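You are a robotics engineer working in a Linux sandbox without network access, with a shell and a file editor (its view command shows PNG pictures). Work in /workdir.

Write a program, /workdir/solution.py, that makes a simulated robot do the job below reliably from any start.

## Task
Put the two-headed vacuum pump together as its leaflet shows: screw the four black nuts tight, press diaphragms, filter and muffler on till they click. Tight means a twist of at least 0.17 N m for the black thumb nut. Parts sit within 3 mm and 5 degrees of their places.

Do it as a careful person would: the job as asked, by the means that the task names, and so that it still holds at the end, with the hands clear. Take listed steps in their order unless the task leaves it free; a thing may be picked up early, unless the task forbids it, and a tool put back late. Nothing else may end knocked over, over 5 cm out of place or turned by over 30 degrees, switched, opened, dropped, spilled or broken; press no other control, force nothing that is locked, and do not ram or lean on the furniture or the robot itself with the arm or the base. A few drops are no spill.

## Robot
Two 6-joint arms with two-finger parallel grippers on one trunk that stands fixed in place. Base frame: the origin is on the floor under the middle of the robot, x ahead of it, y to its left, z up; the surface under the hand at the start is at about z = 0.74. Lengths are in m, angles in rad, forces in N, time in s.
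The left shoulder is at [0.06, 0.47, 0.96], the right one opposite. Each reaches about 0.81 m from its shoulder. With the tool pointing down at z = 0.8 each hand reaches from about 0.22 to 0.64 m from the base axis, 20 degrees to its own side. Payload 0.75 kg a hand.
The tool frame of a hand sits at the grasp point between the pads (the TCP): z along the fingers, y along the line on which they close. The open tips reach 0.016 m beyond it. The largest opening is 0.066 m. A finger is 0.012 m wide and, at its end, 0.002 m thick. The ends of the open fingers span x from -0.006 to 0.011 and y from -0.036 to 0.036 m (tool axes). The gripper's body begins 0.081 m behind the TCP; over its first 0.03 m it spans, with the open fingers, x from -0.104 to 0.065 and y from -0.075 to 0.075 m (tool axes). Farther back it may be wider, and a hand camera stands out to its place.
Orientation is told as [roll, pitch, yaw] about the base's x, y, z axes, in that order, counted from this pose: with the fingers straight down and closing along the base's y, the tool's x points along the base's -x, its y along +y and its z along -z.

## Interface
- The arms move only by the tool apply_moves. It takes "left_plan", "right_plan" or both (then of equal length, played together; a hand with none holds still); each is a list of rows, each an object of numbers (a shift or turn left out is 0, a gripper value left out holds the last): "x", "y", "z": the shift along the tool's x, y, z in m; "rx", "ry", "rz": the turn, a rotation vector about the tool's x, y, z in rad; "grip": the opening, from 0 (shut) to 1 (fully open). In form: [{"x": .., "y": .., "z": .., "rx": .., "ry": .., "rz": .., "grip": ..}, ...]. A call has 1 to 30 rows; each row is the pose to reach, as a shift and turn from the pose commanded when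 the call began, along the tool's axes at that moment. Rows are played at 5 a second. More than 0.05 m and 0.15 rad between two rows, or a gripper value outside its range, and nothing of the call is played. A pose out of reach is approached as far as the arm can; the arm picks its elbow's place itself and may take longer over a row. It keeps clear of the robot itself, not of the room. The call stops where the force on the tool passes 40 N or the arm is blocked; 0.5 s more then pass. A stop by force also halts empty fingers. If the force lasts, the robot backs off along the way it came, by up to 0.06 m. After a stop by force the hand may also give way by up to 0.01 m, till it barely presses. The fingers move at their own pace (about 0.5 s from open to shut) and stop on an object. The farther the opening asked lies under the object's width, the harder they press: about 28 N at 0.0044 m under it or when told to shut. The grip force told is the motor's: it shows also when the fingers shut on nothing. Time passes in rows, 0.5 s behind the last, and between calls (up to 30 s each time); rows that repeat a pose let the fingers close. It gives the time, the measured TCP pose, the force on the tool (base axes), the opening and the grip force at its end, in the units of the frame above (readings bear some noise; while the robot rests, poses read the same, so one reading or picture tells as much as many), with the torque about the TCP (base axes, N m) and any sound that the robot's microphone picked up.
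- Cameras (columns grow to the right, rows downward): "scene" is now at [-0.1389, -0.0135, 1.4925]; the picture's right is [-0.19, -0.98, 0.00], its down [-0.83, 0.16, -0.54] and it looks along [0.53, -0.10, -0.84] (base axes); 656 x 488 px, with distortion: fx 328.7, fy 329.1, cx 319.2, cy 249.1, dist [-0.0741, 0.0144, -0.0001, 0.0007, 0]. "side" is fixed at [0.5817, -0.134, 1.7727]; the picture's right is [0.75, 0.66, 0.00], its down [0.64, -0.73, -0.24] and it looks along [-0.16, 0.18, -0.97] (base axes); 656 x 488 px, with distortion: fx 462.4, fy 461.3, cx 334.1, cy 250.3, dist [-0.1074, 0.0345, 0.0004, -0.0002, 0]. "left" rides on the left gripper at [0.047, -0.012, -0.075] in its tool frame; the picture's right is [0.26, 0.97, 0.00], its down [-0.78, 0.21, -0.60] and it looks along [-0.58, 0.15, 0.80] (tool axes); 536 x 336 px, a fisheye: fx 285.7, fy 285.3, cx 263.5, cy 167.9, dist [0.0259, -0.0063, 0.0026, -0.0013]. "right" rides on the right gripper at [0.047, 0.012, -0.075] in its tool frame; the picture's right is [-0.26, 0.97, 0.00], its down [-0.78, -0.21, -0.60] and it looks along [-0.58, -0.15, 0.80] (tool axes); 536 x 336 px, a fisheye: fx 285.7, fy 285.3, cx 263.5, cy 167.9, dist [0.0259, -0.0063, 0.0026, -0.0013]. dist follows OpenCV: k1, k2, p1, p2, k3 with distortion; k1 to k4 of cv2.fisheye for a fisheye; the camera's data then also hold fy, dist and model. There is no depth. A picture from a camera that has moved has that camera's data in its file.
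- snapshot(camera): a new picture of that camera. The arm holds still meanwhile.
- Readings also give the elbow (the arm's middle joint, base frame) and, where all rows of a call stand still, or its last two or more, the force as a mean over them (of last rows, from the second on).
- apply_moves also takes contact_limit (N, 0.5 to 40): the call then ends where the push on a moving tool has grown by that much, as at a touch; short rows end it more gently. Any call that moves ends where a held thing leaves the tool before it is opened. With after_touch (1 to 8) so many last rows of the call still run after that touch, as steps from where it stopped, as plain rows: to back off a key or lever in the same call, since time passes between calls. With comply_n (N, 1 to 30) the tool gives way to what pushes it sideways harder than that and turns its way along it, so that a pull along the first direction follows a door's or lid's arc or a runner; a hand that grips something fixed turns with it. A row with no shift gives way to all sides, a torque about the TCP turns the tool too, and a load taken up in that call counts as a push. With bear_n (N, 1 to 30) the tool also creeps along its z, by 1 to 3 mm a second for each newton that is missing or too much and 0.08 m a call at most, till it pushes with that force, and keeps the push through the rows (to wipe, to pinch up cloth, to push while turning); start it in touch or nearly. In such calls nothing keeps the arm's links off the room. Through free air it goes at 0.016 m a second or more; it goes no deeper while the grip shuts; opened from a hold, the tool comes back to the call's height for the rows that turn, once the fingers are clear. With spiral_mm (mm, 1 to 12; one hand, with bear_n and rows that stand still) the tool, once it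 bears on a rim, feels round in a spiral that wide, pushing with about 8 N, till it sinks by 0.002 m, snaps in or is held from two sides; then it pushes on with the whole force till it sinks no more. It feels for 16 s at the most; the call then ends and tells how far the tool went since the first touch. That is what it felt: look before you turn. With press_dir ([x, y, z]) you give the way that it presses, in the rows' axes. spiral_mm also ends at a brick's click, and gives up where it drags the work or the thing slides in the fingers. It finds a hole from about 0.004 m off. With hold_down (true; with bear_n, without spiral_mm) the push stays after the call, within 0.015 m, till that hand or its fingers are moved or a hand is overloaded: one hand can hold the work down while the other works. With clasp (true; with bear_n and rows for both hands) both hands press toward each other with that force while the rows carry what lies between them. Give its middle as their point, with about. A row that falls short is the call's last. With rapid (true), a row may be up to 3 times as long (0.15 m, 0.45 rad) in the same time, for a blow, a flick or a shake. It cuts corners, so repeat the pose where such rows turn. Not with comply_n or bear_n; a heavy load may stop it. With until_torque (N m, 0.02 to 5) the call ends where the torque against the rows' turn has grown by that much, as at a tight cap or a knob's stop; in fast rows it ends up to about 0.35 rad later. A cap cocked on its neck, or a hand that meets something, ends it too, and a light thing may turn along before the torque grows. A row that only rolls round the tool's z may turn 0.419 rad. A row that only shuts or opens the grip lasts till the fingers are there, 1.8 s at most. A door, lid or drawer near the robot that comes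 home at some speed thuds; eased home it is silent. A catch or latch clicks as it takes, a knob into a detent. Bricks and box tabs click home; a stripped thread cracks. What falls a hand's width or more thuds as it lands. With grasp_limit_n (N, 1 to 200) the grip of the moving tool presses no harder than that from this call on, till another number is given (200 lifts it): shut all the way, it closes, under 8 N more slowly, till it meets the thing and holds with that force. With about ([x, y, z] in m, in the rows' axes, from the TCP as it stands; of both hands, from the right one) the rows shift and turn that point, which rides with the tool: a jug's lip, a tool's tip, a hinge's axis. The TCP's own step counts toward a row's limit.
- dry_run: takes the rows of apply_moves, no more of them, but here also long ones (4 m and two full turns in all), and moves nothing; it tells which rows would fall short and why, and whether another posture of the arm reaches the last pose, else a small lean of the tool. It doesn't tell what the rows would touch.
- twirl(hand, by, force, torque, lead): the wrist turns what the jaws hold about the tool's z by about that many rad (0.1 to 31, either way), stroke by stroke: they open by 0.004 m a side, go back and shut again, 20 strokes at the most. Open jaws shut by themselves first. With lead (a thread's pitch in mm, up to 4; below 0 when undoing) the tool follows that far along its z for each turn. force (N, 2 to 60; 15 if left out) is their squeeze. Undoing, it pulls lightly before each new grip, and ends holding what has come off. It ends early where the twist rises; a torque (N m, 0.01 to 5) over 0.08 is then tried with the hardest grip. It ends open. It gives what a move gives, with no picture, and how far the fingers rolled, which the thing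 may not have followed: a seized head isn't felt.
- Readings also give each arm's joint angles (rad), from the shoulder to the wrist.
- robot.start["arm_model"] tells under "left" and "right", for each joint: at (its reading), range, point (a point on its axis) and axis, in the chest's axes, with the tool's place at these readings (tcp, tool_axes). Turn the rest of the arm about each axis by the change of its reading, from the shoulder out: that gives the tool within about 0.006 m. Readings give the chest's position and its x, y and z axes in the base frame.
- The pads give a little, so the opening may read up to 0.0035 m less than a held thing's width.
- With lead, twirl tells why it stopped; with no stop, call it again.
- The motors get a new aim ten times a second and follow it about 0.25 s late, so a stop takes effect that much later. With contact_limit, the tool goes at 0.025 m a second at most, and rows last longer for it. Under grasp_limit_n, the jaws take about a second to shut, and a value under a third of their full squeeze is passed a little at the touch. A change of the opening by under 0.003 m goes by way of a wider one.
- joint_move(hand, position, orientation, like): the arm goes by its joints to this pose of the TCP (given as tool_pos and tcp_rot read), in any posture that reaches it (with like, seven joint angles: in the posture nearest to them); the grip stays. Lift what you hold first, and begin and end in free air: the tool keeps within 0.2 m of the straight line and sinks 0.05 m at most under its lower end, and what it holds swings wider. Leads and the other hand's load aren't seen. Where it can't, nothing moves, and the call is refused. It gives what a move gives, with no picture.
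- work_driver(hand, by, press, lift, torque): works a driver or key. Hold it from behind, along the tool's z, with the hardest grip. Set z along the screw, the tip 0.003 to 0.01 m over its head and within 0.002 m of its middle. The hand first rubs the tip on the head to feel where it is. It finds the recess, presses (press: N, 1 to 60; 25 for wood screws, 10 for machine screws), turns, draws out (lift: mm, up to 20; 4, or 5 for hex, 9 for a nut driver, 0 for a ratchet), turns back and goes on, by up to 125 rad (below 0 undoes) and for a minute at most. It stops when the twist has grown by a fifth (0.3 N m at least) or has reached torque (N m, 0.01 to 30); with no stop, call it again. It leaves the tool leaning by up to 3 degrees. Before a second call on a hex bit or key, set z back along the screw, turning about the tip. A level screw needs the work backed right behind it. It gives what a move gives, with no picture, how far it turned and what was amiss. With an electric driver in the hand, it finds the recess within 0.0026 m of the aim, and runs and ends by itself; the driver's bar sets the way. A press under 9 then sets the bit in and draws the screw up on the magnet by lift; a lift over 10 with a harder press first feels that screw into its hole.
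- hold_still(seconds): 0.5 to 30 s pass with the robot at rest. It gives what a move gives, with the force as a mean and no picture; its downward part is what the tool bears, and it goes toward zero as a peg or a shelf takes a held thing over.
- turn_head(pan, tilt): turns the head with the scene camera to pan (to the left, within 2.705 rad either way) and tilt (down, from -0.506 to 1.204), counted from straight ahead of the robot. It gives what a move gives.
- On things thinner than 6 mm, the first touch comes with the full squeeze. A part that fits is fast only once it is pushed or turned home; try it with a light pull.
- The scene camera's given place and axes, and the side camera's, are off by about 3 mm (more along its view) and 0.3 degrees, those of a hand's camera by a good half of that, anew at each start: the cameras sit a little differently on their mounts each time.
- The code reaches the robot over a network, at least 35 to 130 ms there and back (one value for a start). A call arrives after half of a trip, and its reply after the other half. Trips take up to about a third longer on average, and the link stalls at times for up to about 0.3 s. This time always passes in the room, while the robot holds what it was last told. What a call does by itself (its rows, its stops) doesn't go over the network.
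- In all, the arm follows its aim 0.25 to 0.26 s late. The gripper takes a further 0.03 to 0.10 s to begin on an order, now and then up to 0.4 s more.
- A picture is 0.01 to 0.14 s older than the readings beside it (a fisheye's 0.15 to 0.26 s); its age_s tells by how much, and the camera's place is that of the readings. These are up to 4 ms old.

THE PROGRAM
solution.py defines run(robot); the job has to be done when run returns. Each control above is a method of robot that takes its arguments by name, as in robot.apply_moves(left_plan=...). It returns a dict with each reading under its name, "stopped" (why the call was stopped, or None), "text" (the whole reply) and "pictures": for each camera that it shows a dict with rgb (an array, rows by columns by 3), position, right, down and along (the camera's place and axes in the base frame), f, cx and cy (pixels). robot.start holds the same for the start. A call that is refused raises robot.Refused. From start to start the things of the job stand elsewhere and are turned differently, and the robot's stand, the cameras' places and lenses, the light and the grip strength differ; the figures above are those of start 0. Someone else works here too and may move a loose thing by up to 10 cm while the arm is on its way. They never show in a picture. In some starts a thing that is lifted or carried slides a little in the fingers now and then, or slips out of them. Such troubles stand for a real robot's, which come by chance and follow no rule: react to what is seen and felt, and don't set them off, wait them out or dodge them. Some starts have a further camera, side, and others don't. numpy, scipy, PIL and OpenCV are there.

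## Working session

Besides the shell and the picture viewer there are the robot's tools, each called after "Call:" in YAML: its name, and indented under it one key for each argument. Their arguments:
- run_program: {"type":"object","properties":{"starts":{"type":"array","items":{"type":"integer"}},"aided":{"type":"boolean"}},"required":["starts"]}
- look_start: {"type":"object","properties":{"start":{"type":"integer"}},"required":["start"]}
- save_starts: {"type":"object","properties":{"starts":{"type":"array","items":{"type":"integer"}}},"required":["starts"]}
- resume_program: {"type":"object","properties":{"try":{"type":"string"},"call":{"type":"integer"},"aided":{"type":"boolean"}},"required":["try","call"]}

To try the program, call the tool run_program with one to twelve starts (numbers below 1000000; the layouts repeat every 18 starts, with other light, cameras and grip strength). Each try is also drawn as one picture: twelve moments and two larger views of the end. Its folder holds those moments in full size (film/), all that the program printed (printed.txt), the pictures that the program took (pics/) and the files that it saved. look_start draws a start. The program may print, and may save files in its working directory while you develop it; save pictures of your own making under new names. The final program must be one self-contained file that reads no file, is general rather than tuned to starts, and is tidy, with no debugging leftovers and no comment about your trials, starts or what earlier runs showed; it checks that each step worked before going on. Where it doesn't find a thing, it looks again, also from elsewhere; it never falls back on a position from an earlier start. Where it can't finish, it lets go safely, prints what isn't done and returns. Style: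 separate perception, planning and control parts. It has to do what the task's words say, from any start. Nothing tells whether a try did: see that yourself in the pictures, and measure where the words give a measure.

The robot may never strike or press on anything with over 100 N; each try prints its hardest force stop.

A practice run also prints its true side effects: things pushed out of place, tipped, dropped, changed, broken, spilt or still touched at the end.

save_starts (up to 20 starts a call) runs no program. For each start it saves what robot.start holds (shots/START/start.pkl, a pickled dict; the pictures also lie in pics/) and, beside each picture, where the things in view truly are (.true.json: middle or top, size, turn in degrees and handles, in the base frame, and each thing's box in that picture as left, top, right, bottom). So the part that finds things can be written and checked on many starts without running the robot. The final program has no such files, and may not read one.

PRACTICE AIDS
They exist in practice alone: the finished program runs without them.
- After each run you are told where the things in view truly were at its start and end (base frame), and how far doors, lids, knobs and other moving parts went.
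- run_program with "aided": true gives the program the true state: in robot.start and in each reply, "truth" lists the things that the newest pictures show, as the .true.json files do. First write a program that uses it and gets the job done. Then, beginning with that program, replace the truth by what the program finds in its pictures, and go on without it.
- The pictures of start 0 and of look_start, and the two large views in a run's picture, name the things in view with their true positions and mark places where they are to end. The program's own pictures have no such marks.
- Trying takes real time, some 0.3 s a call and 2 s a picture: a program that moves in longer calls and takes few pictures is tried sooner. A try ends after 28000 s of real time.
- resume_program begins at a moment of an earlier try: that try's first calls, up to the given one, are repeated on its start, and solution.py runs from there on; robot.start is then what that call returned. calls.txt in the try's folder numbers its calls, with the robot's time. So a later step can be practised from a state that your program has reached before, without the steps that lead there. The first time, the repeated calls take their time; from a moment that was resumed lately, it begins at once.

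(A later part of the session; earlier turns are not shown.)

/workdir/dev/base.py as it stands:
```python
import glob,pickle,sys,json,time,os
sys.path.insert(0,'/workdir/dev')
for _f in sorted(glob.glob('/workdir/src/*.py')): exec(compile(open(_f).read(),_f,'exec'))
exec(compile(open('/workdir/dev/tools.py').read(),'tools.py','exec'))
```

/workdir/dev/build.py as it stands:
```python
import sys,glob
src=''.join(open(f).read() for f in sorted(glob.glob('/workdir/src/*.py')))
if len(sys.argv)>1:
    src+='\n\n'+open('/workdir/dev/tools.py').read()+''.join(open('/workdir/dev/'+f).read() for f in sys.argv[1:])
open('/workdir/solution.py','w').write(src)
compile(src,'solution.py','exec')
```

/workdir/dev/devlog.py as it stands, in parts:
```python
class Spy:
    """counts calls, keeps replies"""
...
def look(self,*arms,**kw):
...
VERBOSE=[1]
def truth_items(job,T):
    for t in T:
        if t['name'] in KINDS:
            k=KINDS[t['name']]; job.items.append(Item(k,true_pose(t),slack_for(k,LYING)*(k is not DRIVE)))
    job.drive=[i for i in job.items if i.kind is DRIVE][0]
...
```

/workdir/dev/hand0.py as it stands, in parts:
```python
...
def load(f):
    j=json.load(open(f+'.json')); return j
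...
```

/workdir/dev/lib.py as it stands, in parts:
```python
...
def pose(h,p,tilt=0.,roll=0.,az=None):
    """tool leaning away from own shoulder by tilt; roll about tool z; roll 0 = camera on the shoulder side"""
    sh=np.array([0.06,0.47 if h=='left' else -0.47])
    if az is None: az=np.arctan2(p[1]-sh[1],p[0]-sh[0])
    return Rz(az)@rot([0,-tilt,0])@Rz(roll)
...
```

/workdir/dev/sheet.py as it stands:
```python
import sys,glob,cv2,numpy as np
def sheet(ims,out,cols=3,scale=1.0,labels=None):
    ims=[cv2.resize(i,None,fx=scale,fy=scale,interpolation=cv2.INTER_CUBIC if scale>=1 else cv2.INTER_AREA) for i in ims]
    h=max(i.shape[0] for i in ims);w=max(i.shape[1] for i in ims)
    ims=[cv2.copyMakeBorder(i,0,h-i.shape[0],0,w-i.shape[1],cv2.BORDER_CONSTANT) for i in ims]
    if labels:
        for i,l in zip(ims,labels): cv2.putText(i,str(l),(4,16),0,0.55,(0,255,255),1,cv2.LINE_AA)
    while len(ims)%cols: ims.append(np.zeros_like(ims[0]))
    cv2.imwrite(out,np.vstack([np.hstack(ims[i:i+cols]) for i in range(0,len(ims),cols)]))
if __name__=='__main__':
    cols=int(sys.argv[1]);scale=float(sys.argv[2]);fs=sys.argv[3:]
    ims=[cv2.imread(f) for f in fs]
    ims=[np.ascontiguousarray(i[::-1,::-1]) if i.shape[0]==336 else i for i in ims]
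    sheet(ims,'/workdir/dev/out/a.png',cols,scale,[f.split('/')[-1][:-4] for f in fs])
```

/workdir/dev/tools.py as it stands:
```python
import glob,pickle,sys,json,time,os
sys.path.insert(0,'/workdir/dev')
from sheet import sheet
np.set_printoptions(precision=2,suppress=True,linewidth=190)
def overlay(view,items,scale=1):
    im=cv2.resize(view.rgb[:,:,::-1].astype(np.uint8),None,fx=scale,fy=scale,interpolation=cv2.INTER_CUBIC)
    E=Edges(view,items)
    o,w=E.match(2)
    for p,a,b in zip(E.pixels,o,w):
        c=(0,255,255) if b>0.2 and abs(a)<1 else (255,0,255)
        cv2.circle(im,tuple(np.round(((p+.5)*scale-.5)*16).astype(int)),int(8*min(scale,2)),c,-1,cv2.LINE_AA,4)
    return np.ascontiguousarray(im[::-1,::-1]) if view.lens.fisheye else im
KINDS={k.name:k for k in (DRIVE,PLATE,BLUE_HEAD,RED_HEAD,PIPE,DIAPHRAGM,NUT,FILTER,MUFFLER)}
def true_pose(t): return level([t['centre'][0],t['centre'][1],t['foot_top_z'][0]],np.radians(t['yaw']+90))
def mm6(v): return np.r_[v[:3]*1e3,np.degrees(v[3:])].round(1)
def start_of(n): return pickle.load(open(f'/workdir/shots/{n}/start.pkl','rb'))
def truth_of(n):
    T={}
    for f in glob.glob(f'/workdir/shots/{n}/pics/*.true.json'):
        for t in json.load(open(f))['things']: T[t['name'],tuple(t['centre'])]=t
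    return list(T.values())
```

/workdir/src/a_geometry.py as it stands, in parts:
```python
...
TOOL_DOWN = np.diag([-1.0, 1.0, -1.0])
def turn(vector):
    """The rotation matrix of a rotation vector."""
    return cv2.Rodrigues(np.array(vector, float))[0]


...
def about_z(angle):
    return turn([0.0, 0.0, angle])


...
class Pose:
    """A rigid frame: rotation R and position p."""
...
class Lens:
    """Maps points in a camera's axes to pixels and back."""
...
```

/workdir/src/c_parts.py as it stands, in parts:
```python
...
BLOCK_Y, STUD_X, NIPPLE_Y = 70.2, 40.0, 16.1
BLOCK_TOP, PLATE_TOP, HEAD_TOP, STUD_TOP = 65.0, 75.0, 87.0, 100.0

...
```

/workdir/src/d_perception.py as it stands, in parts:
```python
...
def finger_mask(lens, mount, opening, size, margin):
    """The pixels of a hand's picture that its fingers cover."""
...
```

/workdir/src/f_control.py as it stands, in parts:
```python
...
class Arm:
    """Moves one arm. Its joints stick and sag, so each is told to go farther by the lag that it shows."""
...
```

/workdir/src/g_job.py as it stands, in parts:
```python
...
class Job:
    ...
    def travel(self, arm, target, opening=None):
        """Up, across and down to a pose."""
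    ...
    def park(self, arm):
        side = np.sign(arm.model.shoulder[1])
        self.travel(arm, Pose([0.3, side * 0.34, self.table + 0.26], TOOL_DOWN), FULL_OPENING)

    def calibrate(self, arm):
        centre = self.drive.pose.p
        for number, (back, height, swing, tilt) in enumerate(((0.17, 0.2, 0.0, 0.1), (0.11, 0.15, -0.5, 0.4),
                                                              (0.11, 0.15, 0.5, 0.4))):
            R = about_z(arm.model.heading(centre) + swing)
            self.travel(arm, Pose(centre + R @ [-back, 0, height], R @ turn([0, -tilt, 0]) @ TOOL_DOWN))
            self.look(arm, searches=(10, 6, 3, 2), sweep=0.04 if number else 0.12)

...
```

View /workdir/dev/out/a.png

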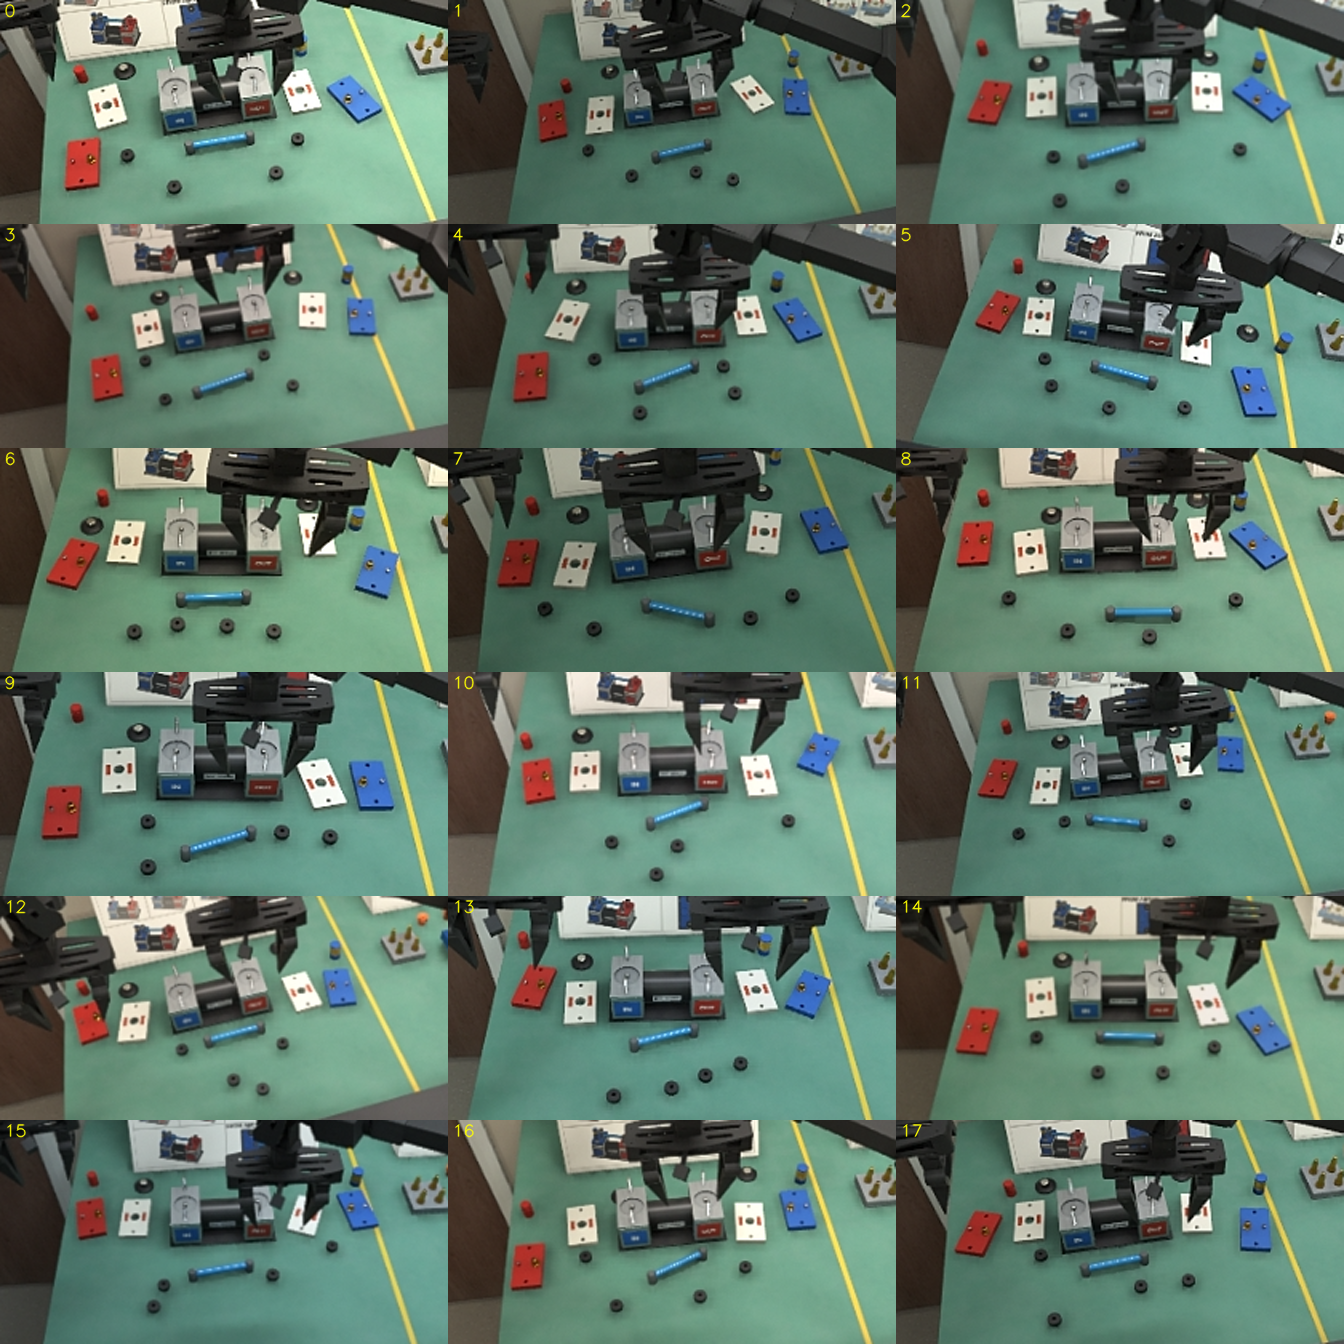

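```bash
cd /workdir; sed -i 's/BLOCK_TOP, PLATE_TOP, HEAD_TOP, STUD_TOP = 65.0, 75.0, 87.0, 100.0/BLOCK_TOP, PLATE_TOP, HEAD_TOP, STUD_TOP = 66.0, 76.0, 88.0, 100.0/' src/c_parts.py
cat > dev/x4.py <<'E'

def run(robot):
    robot=Spy(robot); job=Job(robot); VERBOSE[0]=0
    T=robot.start['truth']; truth_items(job,T['things'] if isinstance(T,dict) else T)
    L,R=job.arms['left'],job.arms['right']
    out=[]
    _view=Arm.view
    def view(arm):
        snap=robot.snapshot
        def keep(**kw):
            r=snap(**kw); out.append([arm.side,r['pictures'][arm.side],arm.opening,arm.camera.pose.p,arm.camera.pose.R]); return r
        robot.snapshot=keep
        try: return _view(arm)
        finally: del robot.snapshot
    Arm.view=view
    _l=Job.look
    def lk(self,*a,**k):
        v=_l(self,*a,**k); P=v[0].camera.place; out[-1]+=[P.p,P.R]; return v
    Job.look=lk
    job.park(L); job.park(R)
    robot.turn_head(pan=0.0,tilt=0.85)
    out.append(['scene',robot.snapshot(camera='scene')['pictures']['scene']])
    for arm in (L,R):
        job.calibrate(arm)
        s=np.sign(arm.model.shoulder[1])
        for p,h,t in (((0.45,s*0.24,0.96),0.0,0.0),((0.30,s*0.12,0.96),-s*0.5,-0.1)):
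            job.travel(arm,Pose(p,about_z(h)@turn([0,-t,0])@TOOL_DOWN)); job.look(arm,searches=(10,6,3,2))
        job.park(arm)
    pickle.dump(out,open('survey.pkl','wb'))
E
python3 dev/build.py devlog.py x4.py
```

```text
(no output)
```

Call:
run_program:
  starts: [0,9,10,13]
  aided: true

```text
start 0: the program ran to its end; ended at 49 s after 28 calls; force stops 0; side effects: none; picture: runs/011_start0/film.png
truly, at the start (base frame, m): valve plate middle [0.576, 0.18, 0.745], turned -80.0 degrees; blue pump head middle [0.501, -0.281, 0.752], turned -69.0 degrees; valve plate middle [0.539, -0.185, 0.745], turned -87.0 degrees; red pump head middle [0.451, 0.224, 0.752], turned -92.0 degrees; link pipe middle [0.443, -0.018, 0.753], turned -90.0 degrees; pump diaphragm middle [0.668, 0.145, 0.747], turned -90.0 degrees; black thumb nut middle [0.367, 0.07, 0.747], turned -114.0 degrees; black thumb nut middle [0.449, 0.145, 0.747], turned -57.0 degrees; pump diaphragm middle [0.662, -0.094, 0.747], turned -116.0 degrees; black thumb nut middle [0.361, -0.104, 0.747], turned -77.0 degrees; black thumb nut middle [0.425, -0.155, 0.747], turned -90.0 degrees; inlet filter middle [0.649, -0.21, 0.76], turned -104.0 degrees; exhaust muffler middle [0.664, 0.228, 0.755], turned -58.0 degrees; pump drive middle [0.54, -0.025, 0.79], turned -90.0 degrees
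truly, at the end (base frame, m): valve plate middle [0.576, 0.18, 0.745], turned -80.0 degrees; blue pump head middle [0.501, -0.281, 0.752], turned -69.0 degrees; valve plate middle [0.539, -0.185, 0.745], turned -87.0 degrees; red pump head middle [0.451, 0.224, 0.752], turned -92.0 degrees; link pipe middle [0.443, -0.018, 0.753], turned -90.0 degrees; pump diaphragm middle [0.668, 0.145, 0.747], turned -90.0 degrees; black thumb nut middle [0.367, 0.07, 0.747], turned -114.0 degrees; black thumb nut middle [0.449, 0.145, 0.747], turned -57.0 degrees; pump diaphragm middle [0.662, -0.094, 0.747], turned -116.0 degrees; black thumb nut middle [0.361, -0.104, 0.747], turned -77.0 degrees; black thumb nut middle [0.425, -0.155, 0.747], turned -90.0 degrees; inlet filter middle [0.649, -0.21, 0.76], turned -104.0 degrees; exhaust muffler middle [0.664, 0.228, 0.755], turned -58.0 degrees; ejector silencer middle [0.43, -0.575, 0.754], turned -90.0 degrees; cup stem middle [0.56, -0.445, 0.769], turned 90.0 degrees; cup stem middle [0.56, -0.485, 0.769], turned 90.0 degrees
 look v000 c6 t11.6 l jump [-3.  -1.5  4.6 -1.6 -0.4  2. ] off [-3.  -1.5  4.6 -1.6 -0.4  2. ] plat139:0.99 head61:1.00 pipe64:0.86 nut42:0.83 diap47:0.87 nut37:0.92 filt47:0.85 muff27:0.96 driv650:0.86
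 look v001 c7 t14.9 l jump [ 0.1  1.7 -1.6  0.2 -0.5  0.2] off [-1.4  0.9  4.  -1.4 -0.5  2.3] head77:0.81 pipe67:0.97 diap71:0.90 diap54:0.94 nut39:0.90 filt54:0.78 driv705:0.83
 look v002 c8 t19.4 l jump [-2.  -0.6  1.  -0.2 -0.  -0.2] off [-5.8 -3.2  3.9 -2.2 -0.   1.5] plat169:0.98 head124:0.98 plat72:0.97 head112:0.96 pipe74:0.97 nut47:0.98 diap25:0.96 nut20:0.95 driv657:0.82
 look v003 c9 t22.5 l jump [-0.9  0.5 -0.2  0.4 -0.   0.1] off [-3.5 -2.1  3.8 -0.8 -1.   2. ] plat126:0.87 head125:0.70 pipe34:0.88 diap30:0.87 nut40:0.70 muff26:0.96 driv260:0.77
 look v004 c10 t25.1 l jump [-0.4 -1.3  1.  -0.3  0.1 -0. ] off [-4.7 -2.8  4.7 -1.4 -0.6  2. ] plat68:1.00 plat22:1.00 head48:0.98 pipe89:0.78 diap44:0.84 nut40:0.82 nut38:0.97 diap31:0.87 filt50:0.80 driv584:0.85
 look v005 c12 t30.9 r jump [ 0.6 -2.6 -0.4 -2.2  0.2 -1.9] off [ 0.6 -2.6 -0.4 -2.2  0.2 -1.9] plat44:0.95 head159:0.97 plat130:0.99 pipe50:0.86 diap30:0.93 nut36:1.00 diap31:0.90 nut43:0.81 muff21:1.00 driv592:0.89
 look v006 c13 t34.1 r jump [-0.2  1.7 -1.3  0.1 -0.4  0. ] off [ 1.5 -0.3 -1.4 -1.3 -0.3 -2. ] plat52:1.00 head121:1.00 plat176:0.98 head123:0.98 pipe21:1.00 nut36:1.00 driv723:0.80
 look v007 c14 t38.8 r jump [-1.1  0.7  0.1 -0.1  0.2  0.1] off [-2.7 -0.7 -3.8 -1.8  1.4 -0.9] plat51:0.92 plat17:1.00 pipe71:0.97 diap44:0.93 nut39:0.92 diap59:1.00 filt81:0.94 muff21:0.95 driv717:0.81
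 look v008 c15 t42.8 r jump [ 0.3 -0.1  0.2 -0.3  0.   0.2] off [ 0.4 -2.2  0.1 -2.6  0.6 -1.8] head200:0.98 plat151:0.99 pipe38:0.89 filt60:0.80 driv371:0.81
 look v009 c16 t45.5 r jump [ 0.2  0.2 -0.3  0.1 -0.1 -0.1] off [ 1.7 -2.5  0.1 -2.7 -0.5 -1.8] plat105:0.96 head43:0.93 plat81:0.96 pipe95:0.74 diap32:0.94 nut40:0.85 nut39:0.97 muff21:0.95 driv588:0.87

start 9: the program ran to its end; ended at 49 s after 28 calls; force stops 0; side effects: none; picture: runs/011_start9/film.png
truly, at the start (base frame, m): valve plate middle [0.55, 0.146, 0.745], turned -85.0 degrees; blue pump head middle [0.52, -0.281, 0.752], turned -89.0 degrees; valve plate middle [0.522, -0.196, 0.745], turned -78.0 degrees; red pump head middle [0.46, 0.23, 0.752], turned -86.0 degrees; link pipe middle [0.394, -0.023, 0.753], turned -69.0 degrees; pump diaphragm middle [0.646, 0.119, 0.747], turned -116.0 degrees; black thumb nut middle [0.437, 0.089, 0.747], turned -89.0 degrees; black thumb nut middle [0.351, 0.084, 0.747], turned -104.0 degrees; pump diaphragm middle [0.649, -0.104, 0.747], turned -76.0 degrees; black thumb nut middle [0.417, -0.122, 0.747], turned -86.0 degrees; black thumb nut middle [0.408, -0.197, 0.747], turned -86.0 degrees; inlet filter middle [0.63, -0.18, 0.76], turned -75.0 degrees; exhaust muffler middle [0.684, 0.234, 0.755], turned -110.0 degrees; pump drive middle [0.54, -0.025, 0.79], turned -90.0 degrees
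truly, at the end (base frame, m): valve plate middle [0.55, 0.146, 0.745], turned -85.0 degrees; blue pump head middle [0.52, -0.281, 0.752], turned -89.0 degrees; valve plate middle [0.522, -0.196, 0.745], turned -78.0 degrees; red pump head middle [0.46, 0.23, 0.752], turned -86.0 degrees; link pipe middle [0.394, -0.023, 0.753], turned -69.0 degrees; pump diaphragm middle [0.646, 0.119, 0.747], turned -116.0 degrees; black thumb nut middle [0.437, 0.089, 0.747], turned -89.0 degrees; black thumb nut middle [0.351, 0.084, 0.747], turned -104.0 degrees; pump diaphragm middle [0.649, -0.104, 0.747], turned -76.0 degrees; black thumb nut middle [0.417, -0.122, 0.747], turned -86.0 degrees; black thumb nut middle [0.408, -0.197, 0.747], turned -86.0 degrees; inlet filter middle [0.63, -0.18, 0.76], turned -75.0 degrees; exhaust muffler middle [0.684, 0.234, 0.755], turned -110.0 degrees; ejector silencer middle [0.43, -0.575, 0.754], turned -90.0 degrees; cup stem middle [0.56, -0.445, 0.769], turned 90.0 degrees; cup stem middle [0.56, -0.485, 0.769], turned 90.0 degrees
 look v000 c6 t11.3 l jump [ 2.8  3.6  1.1  1.6  0.1 -2.4] off [ 2.8  3.6  1.1  1.6  0.1 -2.4] plat141:0.99 head76:0.96 pipe66:0.88 nut44:0.84 diap37:0.97 filt28:0.89 muff25:0.96 driv666:0.88
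 look v001 c7 t14.4 l jump [ 0.3 -0.3 -0.5 -0.2 -0.2 -0. ] off [ 1.6  2.1 -1.   1.4 -0.5 -2.6] head73:0.86 pipe73:0.75 diap75:0.89 diap53:0.98 filt29:0.83 driv715:0.84
 look v002 c8 t18.9 l jump [-0.1  0.6 -0.2  0.2  0.1 -0.1] off [ 3.1  3.9  0.2  2.4 -0.3 -2. ] plat183:0.97 head135:0.89 plat124:0.89 head104:0.97 driv718:0.80
 look v003 c9 t22.0 l jump [ 0.8  0.5  0.6  0.2  0.1 -0. ] off [ 1.9  4.3  2.1  1.6  0.7 -2.6] plat93:0.65 head132:0.83 muff27:0.96 driv285:0.75
 look v004 c10 t24.7 l jump [ 0.3  0.6 -0.4  0.   0.   0.2] off [ 3.6  4.3  1.9  1.4  0.2 -2.5] plat125:1.00 head31:0.97 pipe55:0.95 diap45:0.91 nut39:0.95 nut41:0.88 diap18:0.94 filt31:0.87 driv580:0.87
 look v005 c12 t30.8 r jump [ 3.1 -3.5  1.8  0.7  3.1 -1.5] off [ 3.1 -3.5  1.8  0.7  3.1 -1.5] plat19:1.00 head191:0.97 plat168:0.93 pipe113:0.84 nut37:0.86 diap31:0.84 nut43:0.93 muff21:0.81 driv650:0.83
 look v006 c13 t34.3 r jump [ 1.  -1.4  1.1 -0.1  0.1 -0.2] off [ 6.8 -9.   0.1  0.1  2.9 -2.3] plat84:0.70 head164:0.96 plat186:0.95 head117:0.93 driv727:0.77
 look v007 c14 t39.0 r jump [-1.2  0.3 -0.4  0.4  0.2  0.1] off [ 3.  -2.5  2.9  1.4  3.1 -1.2] pipe79:0.92 diap30:0.83 nut37:0.76 diap55:0.96 filt87:0.89 muff21:0.81 driv728:0.73
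 look v008 c15 t43.5 r jump [ 1.6 -1.  -0.5 -0.2  0.1  0. ] off [ 3.5 -5.3  1.3  1.1  3.  -1.5] head196:0.84 plat142:0.88 filt61:0.90 driv391:0.66
 look v009 c16 t46.1 r jump [ 0.1 -0.9  0.9 -0.  -0.1 -0.1] off [ 3.6 -4.8  2.9  0.   3.  -1.5] plat94:0.94 head17:0.53 plat50:0.66 pipe69:0.88 nut38:0.95 nut22:0.77 filt28:0.86 muff21:0.95 driv585:0.78

start 10: the program ran to its end; ended at 47 s after 28 calls; force stops 0; side effects: none; picture: runs/011_start10/film.png
truly, at the start (base frame, m): valve plate middle [0.55, 0.144, 0.745], turned -88.0 degrees; blue pump head middle [0.58, -0.322, 0.752], turned -121.0 degrees; valve plate middle [0.525, -0.192, 0.745], turned -87.0 degrees; red pump head middle [0.531, 0.235, 0.752], turned -79.0 degrees; link pipe middle [0.434, -0.031, 0.753], turned -68.0 degrees; pump diaphragm middle [0.655, 0.157, 0.747], turned -98.0 degrees; black thumb nut middle [0.377, 0.088, 0.747], turned -95.0 degrees; black thumb nut middle [0.308, 0.01, 0.747], turned -52.0 degrees; pump diaphragm middle [0.648, -0.097, 0.747], turned -96.0 degrees; black thumb nut middle [0.364, -0.028, 0.747], turned -112.0 degrees; black thumb nut middle [0.411, -0.232, 0.747], turned -106.0 degrees; inlet filter middle [0.735, -0.266, 0.76], turned -95.0 degrees; exhaust muffler middle [0.632, 0.268, 0.755], turned -82.0 degrees; pump drive middle [0.54, -0.025, 0.79], turned -90.0 degrees
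truly, at the end (base frame, m): valve plate middle [0.55, 0.144, 0.745], turned -88.0 degrees; blue pump head middle [0.58, -0.322, 0.752], turned -121.0 degrees; valve plate middle [0.525, -0.192, 0.745], turned -87.0 degrees; red pump head middle [0.531, 0.235, 0.752], turned -79.0 degrees; link pipe middle [0.434, -0.031, 0.753], turned -68.0 degrees; pump diaphragm middle [0.655, 0.157, 0.747], turned -98.0 degrees; black thumb nut middle [0.377, 0.088, 0.747], turned -95.0 degrees; black thumb nut middle [0.308, 0.01, 0.747], turned -52.0 degrees; pump diaphragm middle [0.648, -0.097, 0.747], turned -96.0 degrees; black thumb nut middle [0.364, -0.028, 0.747], turned -112.0 degrees; black thumb nut middle [0.411, -0.232, 0.747], turned -106.0 degrees; inlet filter middle [0.735, -0.266, 0.76], turned -95.0 degrees; exhaust muffler middle [0.632, 0.268, 0.755], turned -82.0 degrees; ejector silencer middle [0.43, -0.575, 0.754], turned -90.0 degrees; cup stem middle [0.56, -0.445, 0.769], turned 90.0 degrees; cup stem middle [0.56, -0.485, 0.769], turned 90.0 degrees
 look v000 c6 t11.2 l jump [ 2.3 -1.1  0.5 -3.3  1.9  1.3] off [ 2.3 -1.1  0.5 -3.3  1.9  1.3] plat139:0.98 head19:0.95 head190:0.96 pipe60:0.87 diap17:0.59 diap39:0.92 nut41:1.00 filt50:0.86 muff27:0.96 driv671:0.86
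 look v001 c7 t14.1 l jump [-0.9 -2.4  1.1 -0.4 -0.5  0.2] off [ 4.7 -1.8  3.9 -3.7  1.   1.8] head144:0.86 pipe60:0.67 diap53:0.96 diap53:0.96 nut42:0.95 filt49:0.78 driv703:0.81
 look v002 c8 t18.5 l jump [ 0.3  1.3 -0.2  0.2  0.3  0. ] off [ 3.3  3.9 -1.6 -2.5  2.4  1.3] plat183:0.95 head26:0.19 plat113:0.71 head172:0.95 pipe56:0.88 diap16:0.19 nut29:0.90 muff25:0.88 driv671:0.76
 look v003 c9 t21.5 l jump [1.3 0.7 0.3 0.3 0.1 0. ] off [ 1.7  1.  -0.9 -3.4  1.3  1.3] plat93:0.66 head167:0.98 diap38:0.89 muff28:1.00 driv297:0.63
 look v004 c10 t24.0 l jump [-0.2 -0.6  0.3 -0.1  0.1  0. ] off [-0.4 -1.  -0.5 -2.9  2.5  1.4] plat125:1.00 plat18:1.00 pipe89:0.91 diap44:0.89 nut39:0.97 diap22:0.95 filt51:0.98 driv577:0.83
 look v005 c12 t29.8 r jump [ 2.3 -2.5  1.6  2.9  3.9 -0.5] off [ 2.3 -2.5  1.6  2.9  3.9 -0.5] plat30:0.97 head157:0.99 plat144:0.90 pipe70:0.84 diap25:0.88 nut27:0.04 nut32:1.00 diap18:0.89 nut41:1.00 muff21:0.90 driv672:0.81
 look v006 c13 t33.0 r jump [ 1.7 -2.  -0.  -0.4  0.1 -0. ] off [  6.2 -10.8  -3.    1.1   3.9  -1.3] plat85:0.67 head171:0.99 plat186:0.97 head138:0.67 pipe47:0.91 nut23:0.96 driv724:0.76
 look v007 c14 t37.6 r jump [-0.6  0.5  1.   0.3 -0.1 -0. ] off [ 5.1 -3.5  4.6  3.2  2.9 -0.9] head101:0.81 pipe103:0.91 diap29:0.97 nut32:0.16 nut40:0.95 diap51:0.96 nut31:0.97 muff23:0.96 driv693:0.77
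 look v008 c15 t42.0 r jump [ 2.  -0.4 -0.2  0.2 -0.1  0. ] off [ 2.3 -3.2  0.2  3.7  3.4 -0.4] head159:0.98 plat165:0.91 pipe35:0.83 filt55:0.78 driv398:0.67
 look v009 c16 t44.5 r jump [ 0.3 -0.6 -0.1 -0.1 -0.  -0.2] off [ 1.3 -3.3  0.7  2.2  4.7 -0.6] plat84:1.00 plat62:0.89 pipe98:0.89 diap40:0.85 nut17:0.00 nut40:0.95 nut32:0.75 driv586:0.80

start 13: the program ran to its end; ended at 49 s after 28 calls; force stops 0; side effects: none; picture: runs/011_start13/film.png
truly, at the start (base frame, m): valve plate middle [0.531, 0.134, 0.745], turned -88.0 degrees; blue pump head middle [0.543, -0.291, 0.752], turned -120.0 degrees; valve plate middle [0.552, -0.192, 0.745], turned -83.0 degrees; red pump head middle [0.574, 0.224, 0.752], turned -102.0 degrees; link pipe middle [0.442, -0.018, 0.753], turned -75.0 degrees; pump diaphragm middle [0.642, 0.139, 0.747], turned -74.0 degrees; black thumb nut middle [0.339, -0.027, 0.747], turned -80.0 degrees; black thumb nut middle [0.326, 0.066, 0.747], turned -106.0 degrees; pump diaphragm middle [0.633, -0.103, 0.747], turned -92.0 degrees; black thumb nut middle [0.384, -0.145, 0.747], turned -105.0 degrees; black thumb nut middle [0.363, -0.084, 0.747], turned -84.0 degrees; inlet filter middle [0.662, -0.223, 0.76], turned -86.0 degrees; exhaust muffler middle [0.695, 0.259, 0.755], turned -93.0 degrees; pump drive middle [0.54, -0.025, 0.79], turned -90.0 degrees
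truly, at the end (base frame, m): valve plate middle [0.531, 0.134, 0.745], turned -88.0 degrees; blue pump head middle [0.543, -0.291, 0.752], turned -120.0 degrees; valve plate middle [0.552, -0.192, 0.745], turned -83.0 degrees; red pump head middle [0.574, 0.224, 0.752], turned -102.0 degrees; link pipe middle [0.442, -0.018, 0.753], turned -75.0 degrees; pump diaphragm middle [0.642, 0.139, 0.747], turned -74.0 degrees; black thumb nut middle [0.339, -0.027, 0.747], turned -80.0 degrees; black thumb nut middle [0.326, 0.066, 0.747], turned -106.0 degrees; pump diaphragm middle [0.633, -0.103, 0.747], turned -92.0 degrees; black thumb nut middle [0.384, -0.145, 0.747], turned -105.0 degrees; black thumb nut middle [0.363, -0.084, 0.747], turned -84.0 degrees; inlet filter middle [0.662, -0.223, 0.76], turned -86.0 degrees; exhaust muffler middle [0.695, 0.259, 0.755], turned -93.0 degrees; ejector silencer middle [0.43, -0.575, 0.754], turned -90.0 degrees; cup stem middle [0.56, -0.445, 0.769], turned 90.0 degrees; cup stem middle [0.56, -0.485, 0.769], turned 90.0 degrees
 look v000 c6 t11.5 l jump [ 4.6  8.3 -1.3  2.5  2.3 -0.6] off [ 4.6  8.3 -1.3  2.5  2.3 -0.6] plat138:1.00 head185:0.95 pipe49:0.90 nut40:1.00 diap28:0.93 nut33:0.97 filt49:0.92 muff25:1.00 driv632:0.86
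 look v001 c7 t14.6 l jump [-1.1 -3.  -2.  -0.2  0.4 -0.4] off [ 1.8  3.4 -5.1  2.   2.4 -1.7] head137:0.91 pipe55:0.82 diap66:0.97 nut36:0.94 diap47:0.96 nut39:0.92 filt52:0.79 driv771:0.83
 look v002 c8 t19.2 l jump [ 0.9 -1.1  0.7 -0.1  0.3  0. ] off [ 7.9  8.8 -3.1  2.8  1.4  0.1] plat193:0.99 head70:0.87 plat57:0.96 head179:0.98 pipe55:0.93 driv725:0.77
 look v003 c9 t22.3 l jump [ 1.1  0.4 -0.4  0.3  0.1 -0. ] off [ 3.   8.1 -0.9  2.1  2.9 -0.7] plat93:0.77 head188:0.98 pipe22:0.82 muff27:1.00 driv281:0.76
 look v004 c10 t24.9 l jump [-0.1  1.2  0.2 -0.1  0.1  0.2] off [ 5.7  9.6  0.1  2.6  1.9 -0.7] plat125:1.00 pipe95:0.91 diap46:0.93 nut41:0.98 filt50:0.96 driv563:0.83
 look v005 c12 t30.6 r jump [ 1.7 -4.8  3.9 -0.5  2.7  0. ] off [ 1.7 -4.8  3.9 -0.5  2.7  0. ] head161:0.97 plat133:0.89 head33:1.00 pipe57:0.84 diap19:0.89 nut41:0.98 nut37:1.00 diap19:0.84 nut29:0.97 muff21:0.81 driv658:0.81
 look v006 c13 t33.9 r jump [ 0.2 -0.4  0.6 -0.3  0.2  0. ] off [ 4.8 -8.3  2.2 -1.4  2.4 -0.8] plat110:0.88 head180:0.97 plat178:0.95 head52:0.85 pipe52:0.83 driv720:0.80
 look v007 c14 t38.6 r jump [-2.  -0.4 -0.8  0.5  0.3  0.2] off [-0.  -4.3  3.3  0.2  2.6  0.5] plat29:1.00 head115:0.85 pipe106:0.86 diap21:0.86 nut19:0.95 nut37:0.89 diap45:0.93 filt58:0.83 muff19:0.89 driv753:0.72
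 look v008 c15 t43.0 r jump [ 1.5 -0.7 -0.5 -0.2  0.  -0. ] off [ 2.5 -5.2  3.6 -0.2  2.8  0. ] head166:0.95 plat137:0.89 pipe41:0.88 filt61:0.80 driv376:0.66
 look v009 c16 t45.6 r jump [ 0.4 -0.9  0.7 -0.1 -0.1 -0.2] off [ 3.4 -5.5  5.1 -0.9  2.5 -0. ] plat74:0.93 plat69:0.75 head68:0.90 pipe94:0.88 diap25:0.92 nut31:0.94 nut39:0.95 nut40:0.93 muff21:0.90 driv586:0.79
```

```bash
cd /workdir; ls runs/011_start10 runs/011_start10/pics | head -60; python3 dev/sheet.py 3 0.62 runs/011_start10/v00[0-9].png runs/011_start10/pics/*scene.png
```

```text
runs/011_start10:
calls.txt
film
film.png
pics
printed.txt
solution.py
survey.pkl
v000.png
v001.png
v002.png
v003.png
v004.png
v005.png
v006.png
v007.png
v008.png
v009.png

runs/011_start10/pics:
000_left.json
000_left.png
000_right.json
000_right.png
000_scene.json
000_scene.png
000_side.json
000_side.png
007_scene.json
007_scene.png
009_left.json
009_left.png
012_left.json
012_left.png
014_left.json
014_left.png
017_left.json
017_left.png
019_left.json
019_left.png
023_right.json
023_right.png
026_right.json
026_right.png
028_right.json
028_right.png
031_right.json
031_right.png
033_right.json
033_right.png
```

View /workdir/dev/out/a.png

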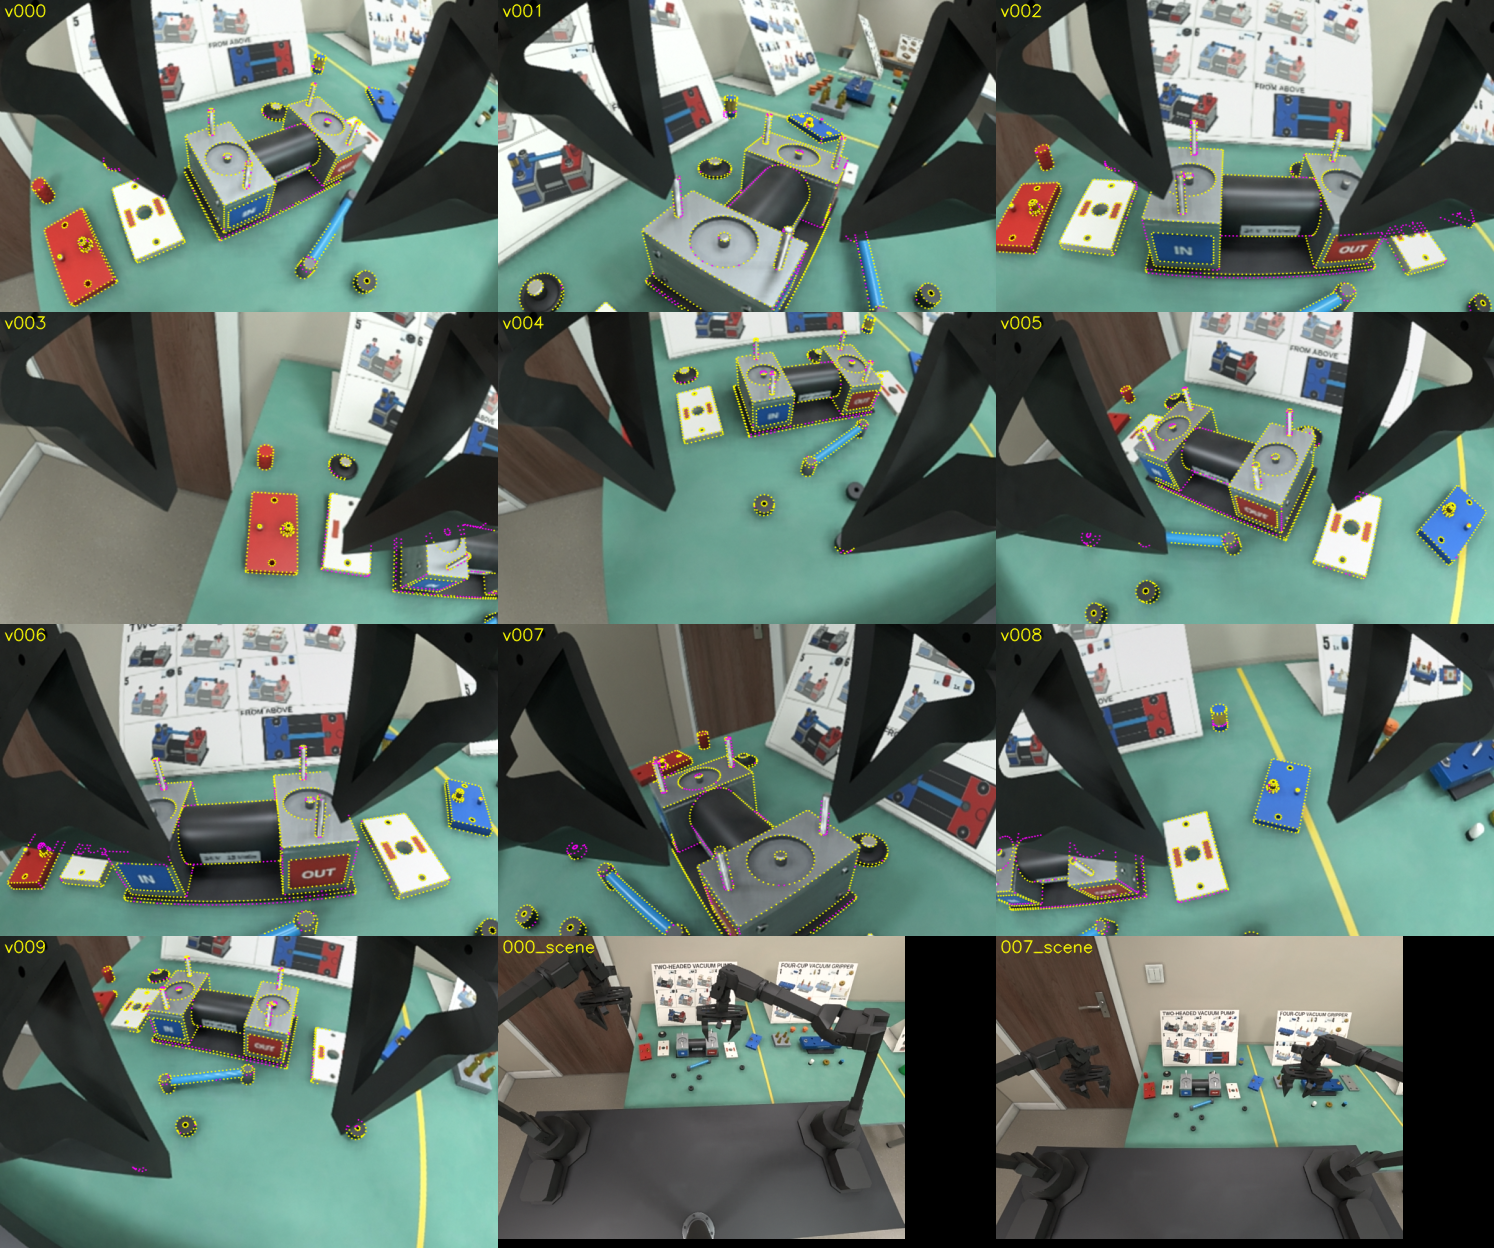

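```bash
cd /workdir/dev; cat fing.py | head -50; cat > m1.py <<'E'
from base import *
ims=[]
for run,idx in(('011_start10',(4,5,9,10)),('011_start0',(4,10))):
  S=pickle.load(open(f'../runs/{run}/survey.pkl','rb'))
  for i in idx:
    side,pic,op,mp,mR,cp,cR=S[i]
    m=finger_mask(Lens(pic),Pose(mp,mR),op,pic['rgb'].shape[:2],0)
    im=np.ascontiguousarray((255*(pic['rgb'][:,:,::-1]/255.)**0.6).astype(np.uint8))
    cs,_=cv2.findContours(m.astype(np.uint8),0,1); cv2.drawContours(im,cs,-1,(0,0,255),1)
    ims.append(np.ascontiguousarray(im[::-1,::-1]))
sheet(ims,'out/a.png',2,1.3)
E
python3 m1.py
```

```text
from base import *
from scipy.optimize import minimize
E=pics('004')
M={}
for e in E:
    m=Pose(e['mp'],e['mR']).inv@camera_pose(e['pic']); M[e['h']]=m
for h in M: print(h,M[h].p,M[h].R.T)
# blade vertices (x,y,z mm) ; y outward from pad face
V=np.array([[6,0,16],[-6,0,16],[6,2,16],[-6,2,16],[-20,0,-50],[25,0,-35],[25,22,-35],[-20,22,-45],[-20,0,-75],[-20,22,-75]],float)
W=np.array([[25,0,-33],[25,22,-33],[31,0,-42],[31,22,-42],[25,0,-65],[25,22,-65],[-20,0,-75],[-20,22,-75],[0,0,-35],[0,22,-35]],float)
from scipy.spatial import ConvexHull
def mask(L,mt,w,V,W):
    im=np.zeros((336,536),np.uint8)
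    for sg in(1,-1):
        for X in (V,W):
            i,j=np.triu_indices(len(X),1); t=np.linspace(0,1,5)[:,None,None]
            P=(X[i]*t+X[j]*(1-t)).reshape(-1,3)*MM; P[:,1]=sg*(P[:,1]+w/2)
            U=L.project(mt.inv(P)); cv2.fillConvexPoly(im,cv2.convexHull(np.round(U*8).astype(np.int32)),255,cv2.LINE_AA,3)
    return im
D=[]
for e in E[:5]+E[5:]:
    g=e['pic']['rgb'].astype(float); d=(g.max(2)<(75 if e['h']=='left' else 62))
    d=cv2.morphologyEx(d.astype(np.uint8),cv2.MORPH_OPEN,np.ones((3,3)))
    n,l,st,_=cv2.connectedComponentsWithStats(d); d=np.isin(l,[i for i in range(1,n) if st[i,4]>5000])
    D.append(d)
def cost(x):
    V=x[:30].reshape(-1,3);W=x[30:60].reshape(-1,3);c=0
    for e,d in zip(E[:5],D):
        mt=M[e['h']].moved(np.r_[x[60:63]*MM,0,0,0])
        m=mask(Lens(e['pic']),mt,e['w'],V,W)/255.
        c+=(d*(1-m)).sum()*2+((~d)*m).sum()*0.5
    return c+3*((x-x0)**2).sum()+20*(x[60:]**2).sum()
x0=np.r_[V.ravel(),W.ravel(),0,0,0];x=x0.copy();c=cost(x);print(c)
for st in(4,4,2,2,2,1,1,1,.5,.5):
    for i in range(len(x)):
        for s in(st,-st):
            y=x.copy();y[i]+=s;k=cost(y)
            if k<c: x,c=y,k;break
    print(c,end=' ')
V=x[:30].reshape(-1,3);W=x[30:60].reshape(-1,3);print(V.tolist(),W.tolist(),x[60:])
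ims=[]
for e,d in zip(E,D):
    m=mask(Lens(e['pic']),M[e['h']].moved(np.r_[x[60:63]*MM*(e['h']=='left'),0,0,0]),e['w'],V,W); im=e['pic']['rgb'][:,:,::-1].copy()
    cv2.drawContours(im,cv2.findContours((m>128).astype(np.uint8),cv2.RETR_LIST,cv2.CHAIN_APPROX_NONE)[0],-1,(0,255,0),1); ims.append(im)
sheet([ims[i] for i in(0,2,4,5,7,9)],'out/a.png',3)
```

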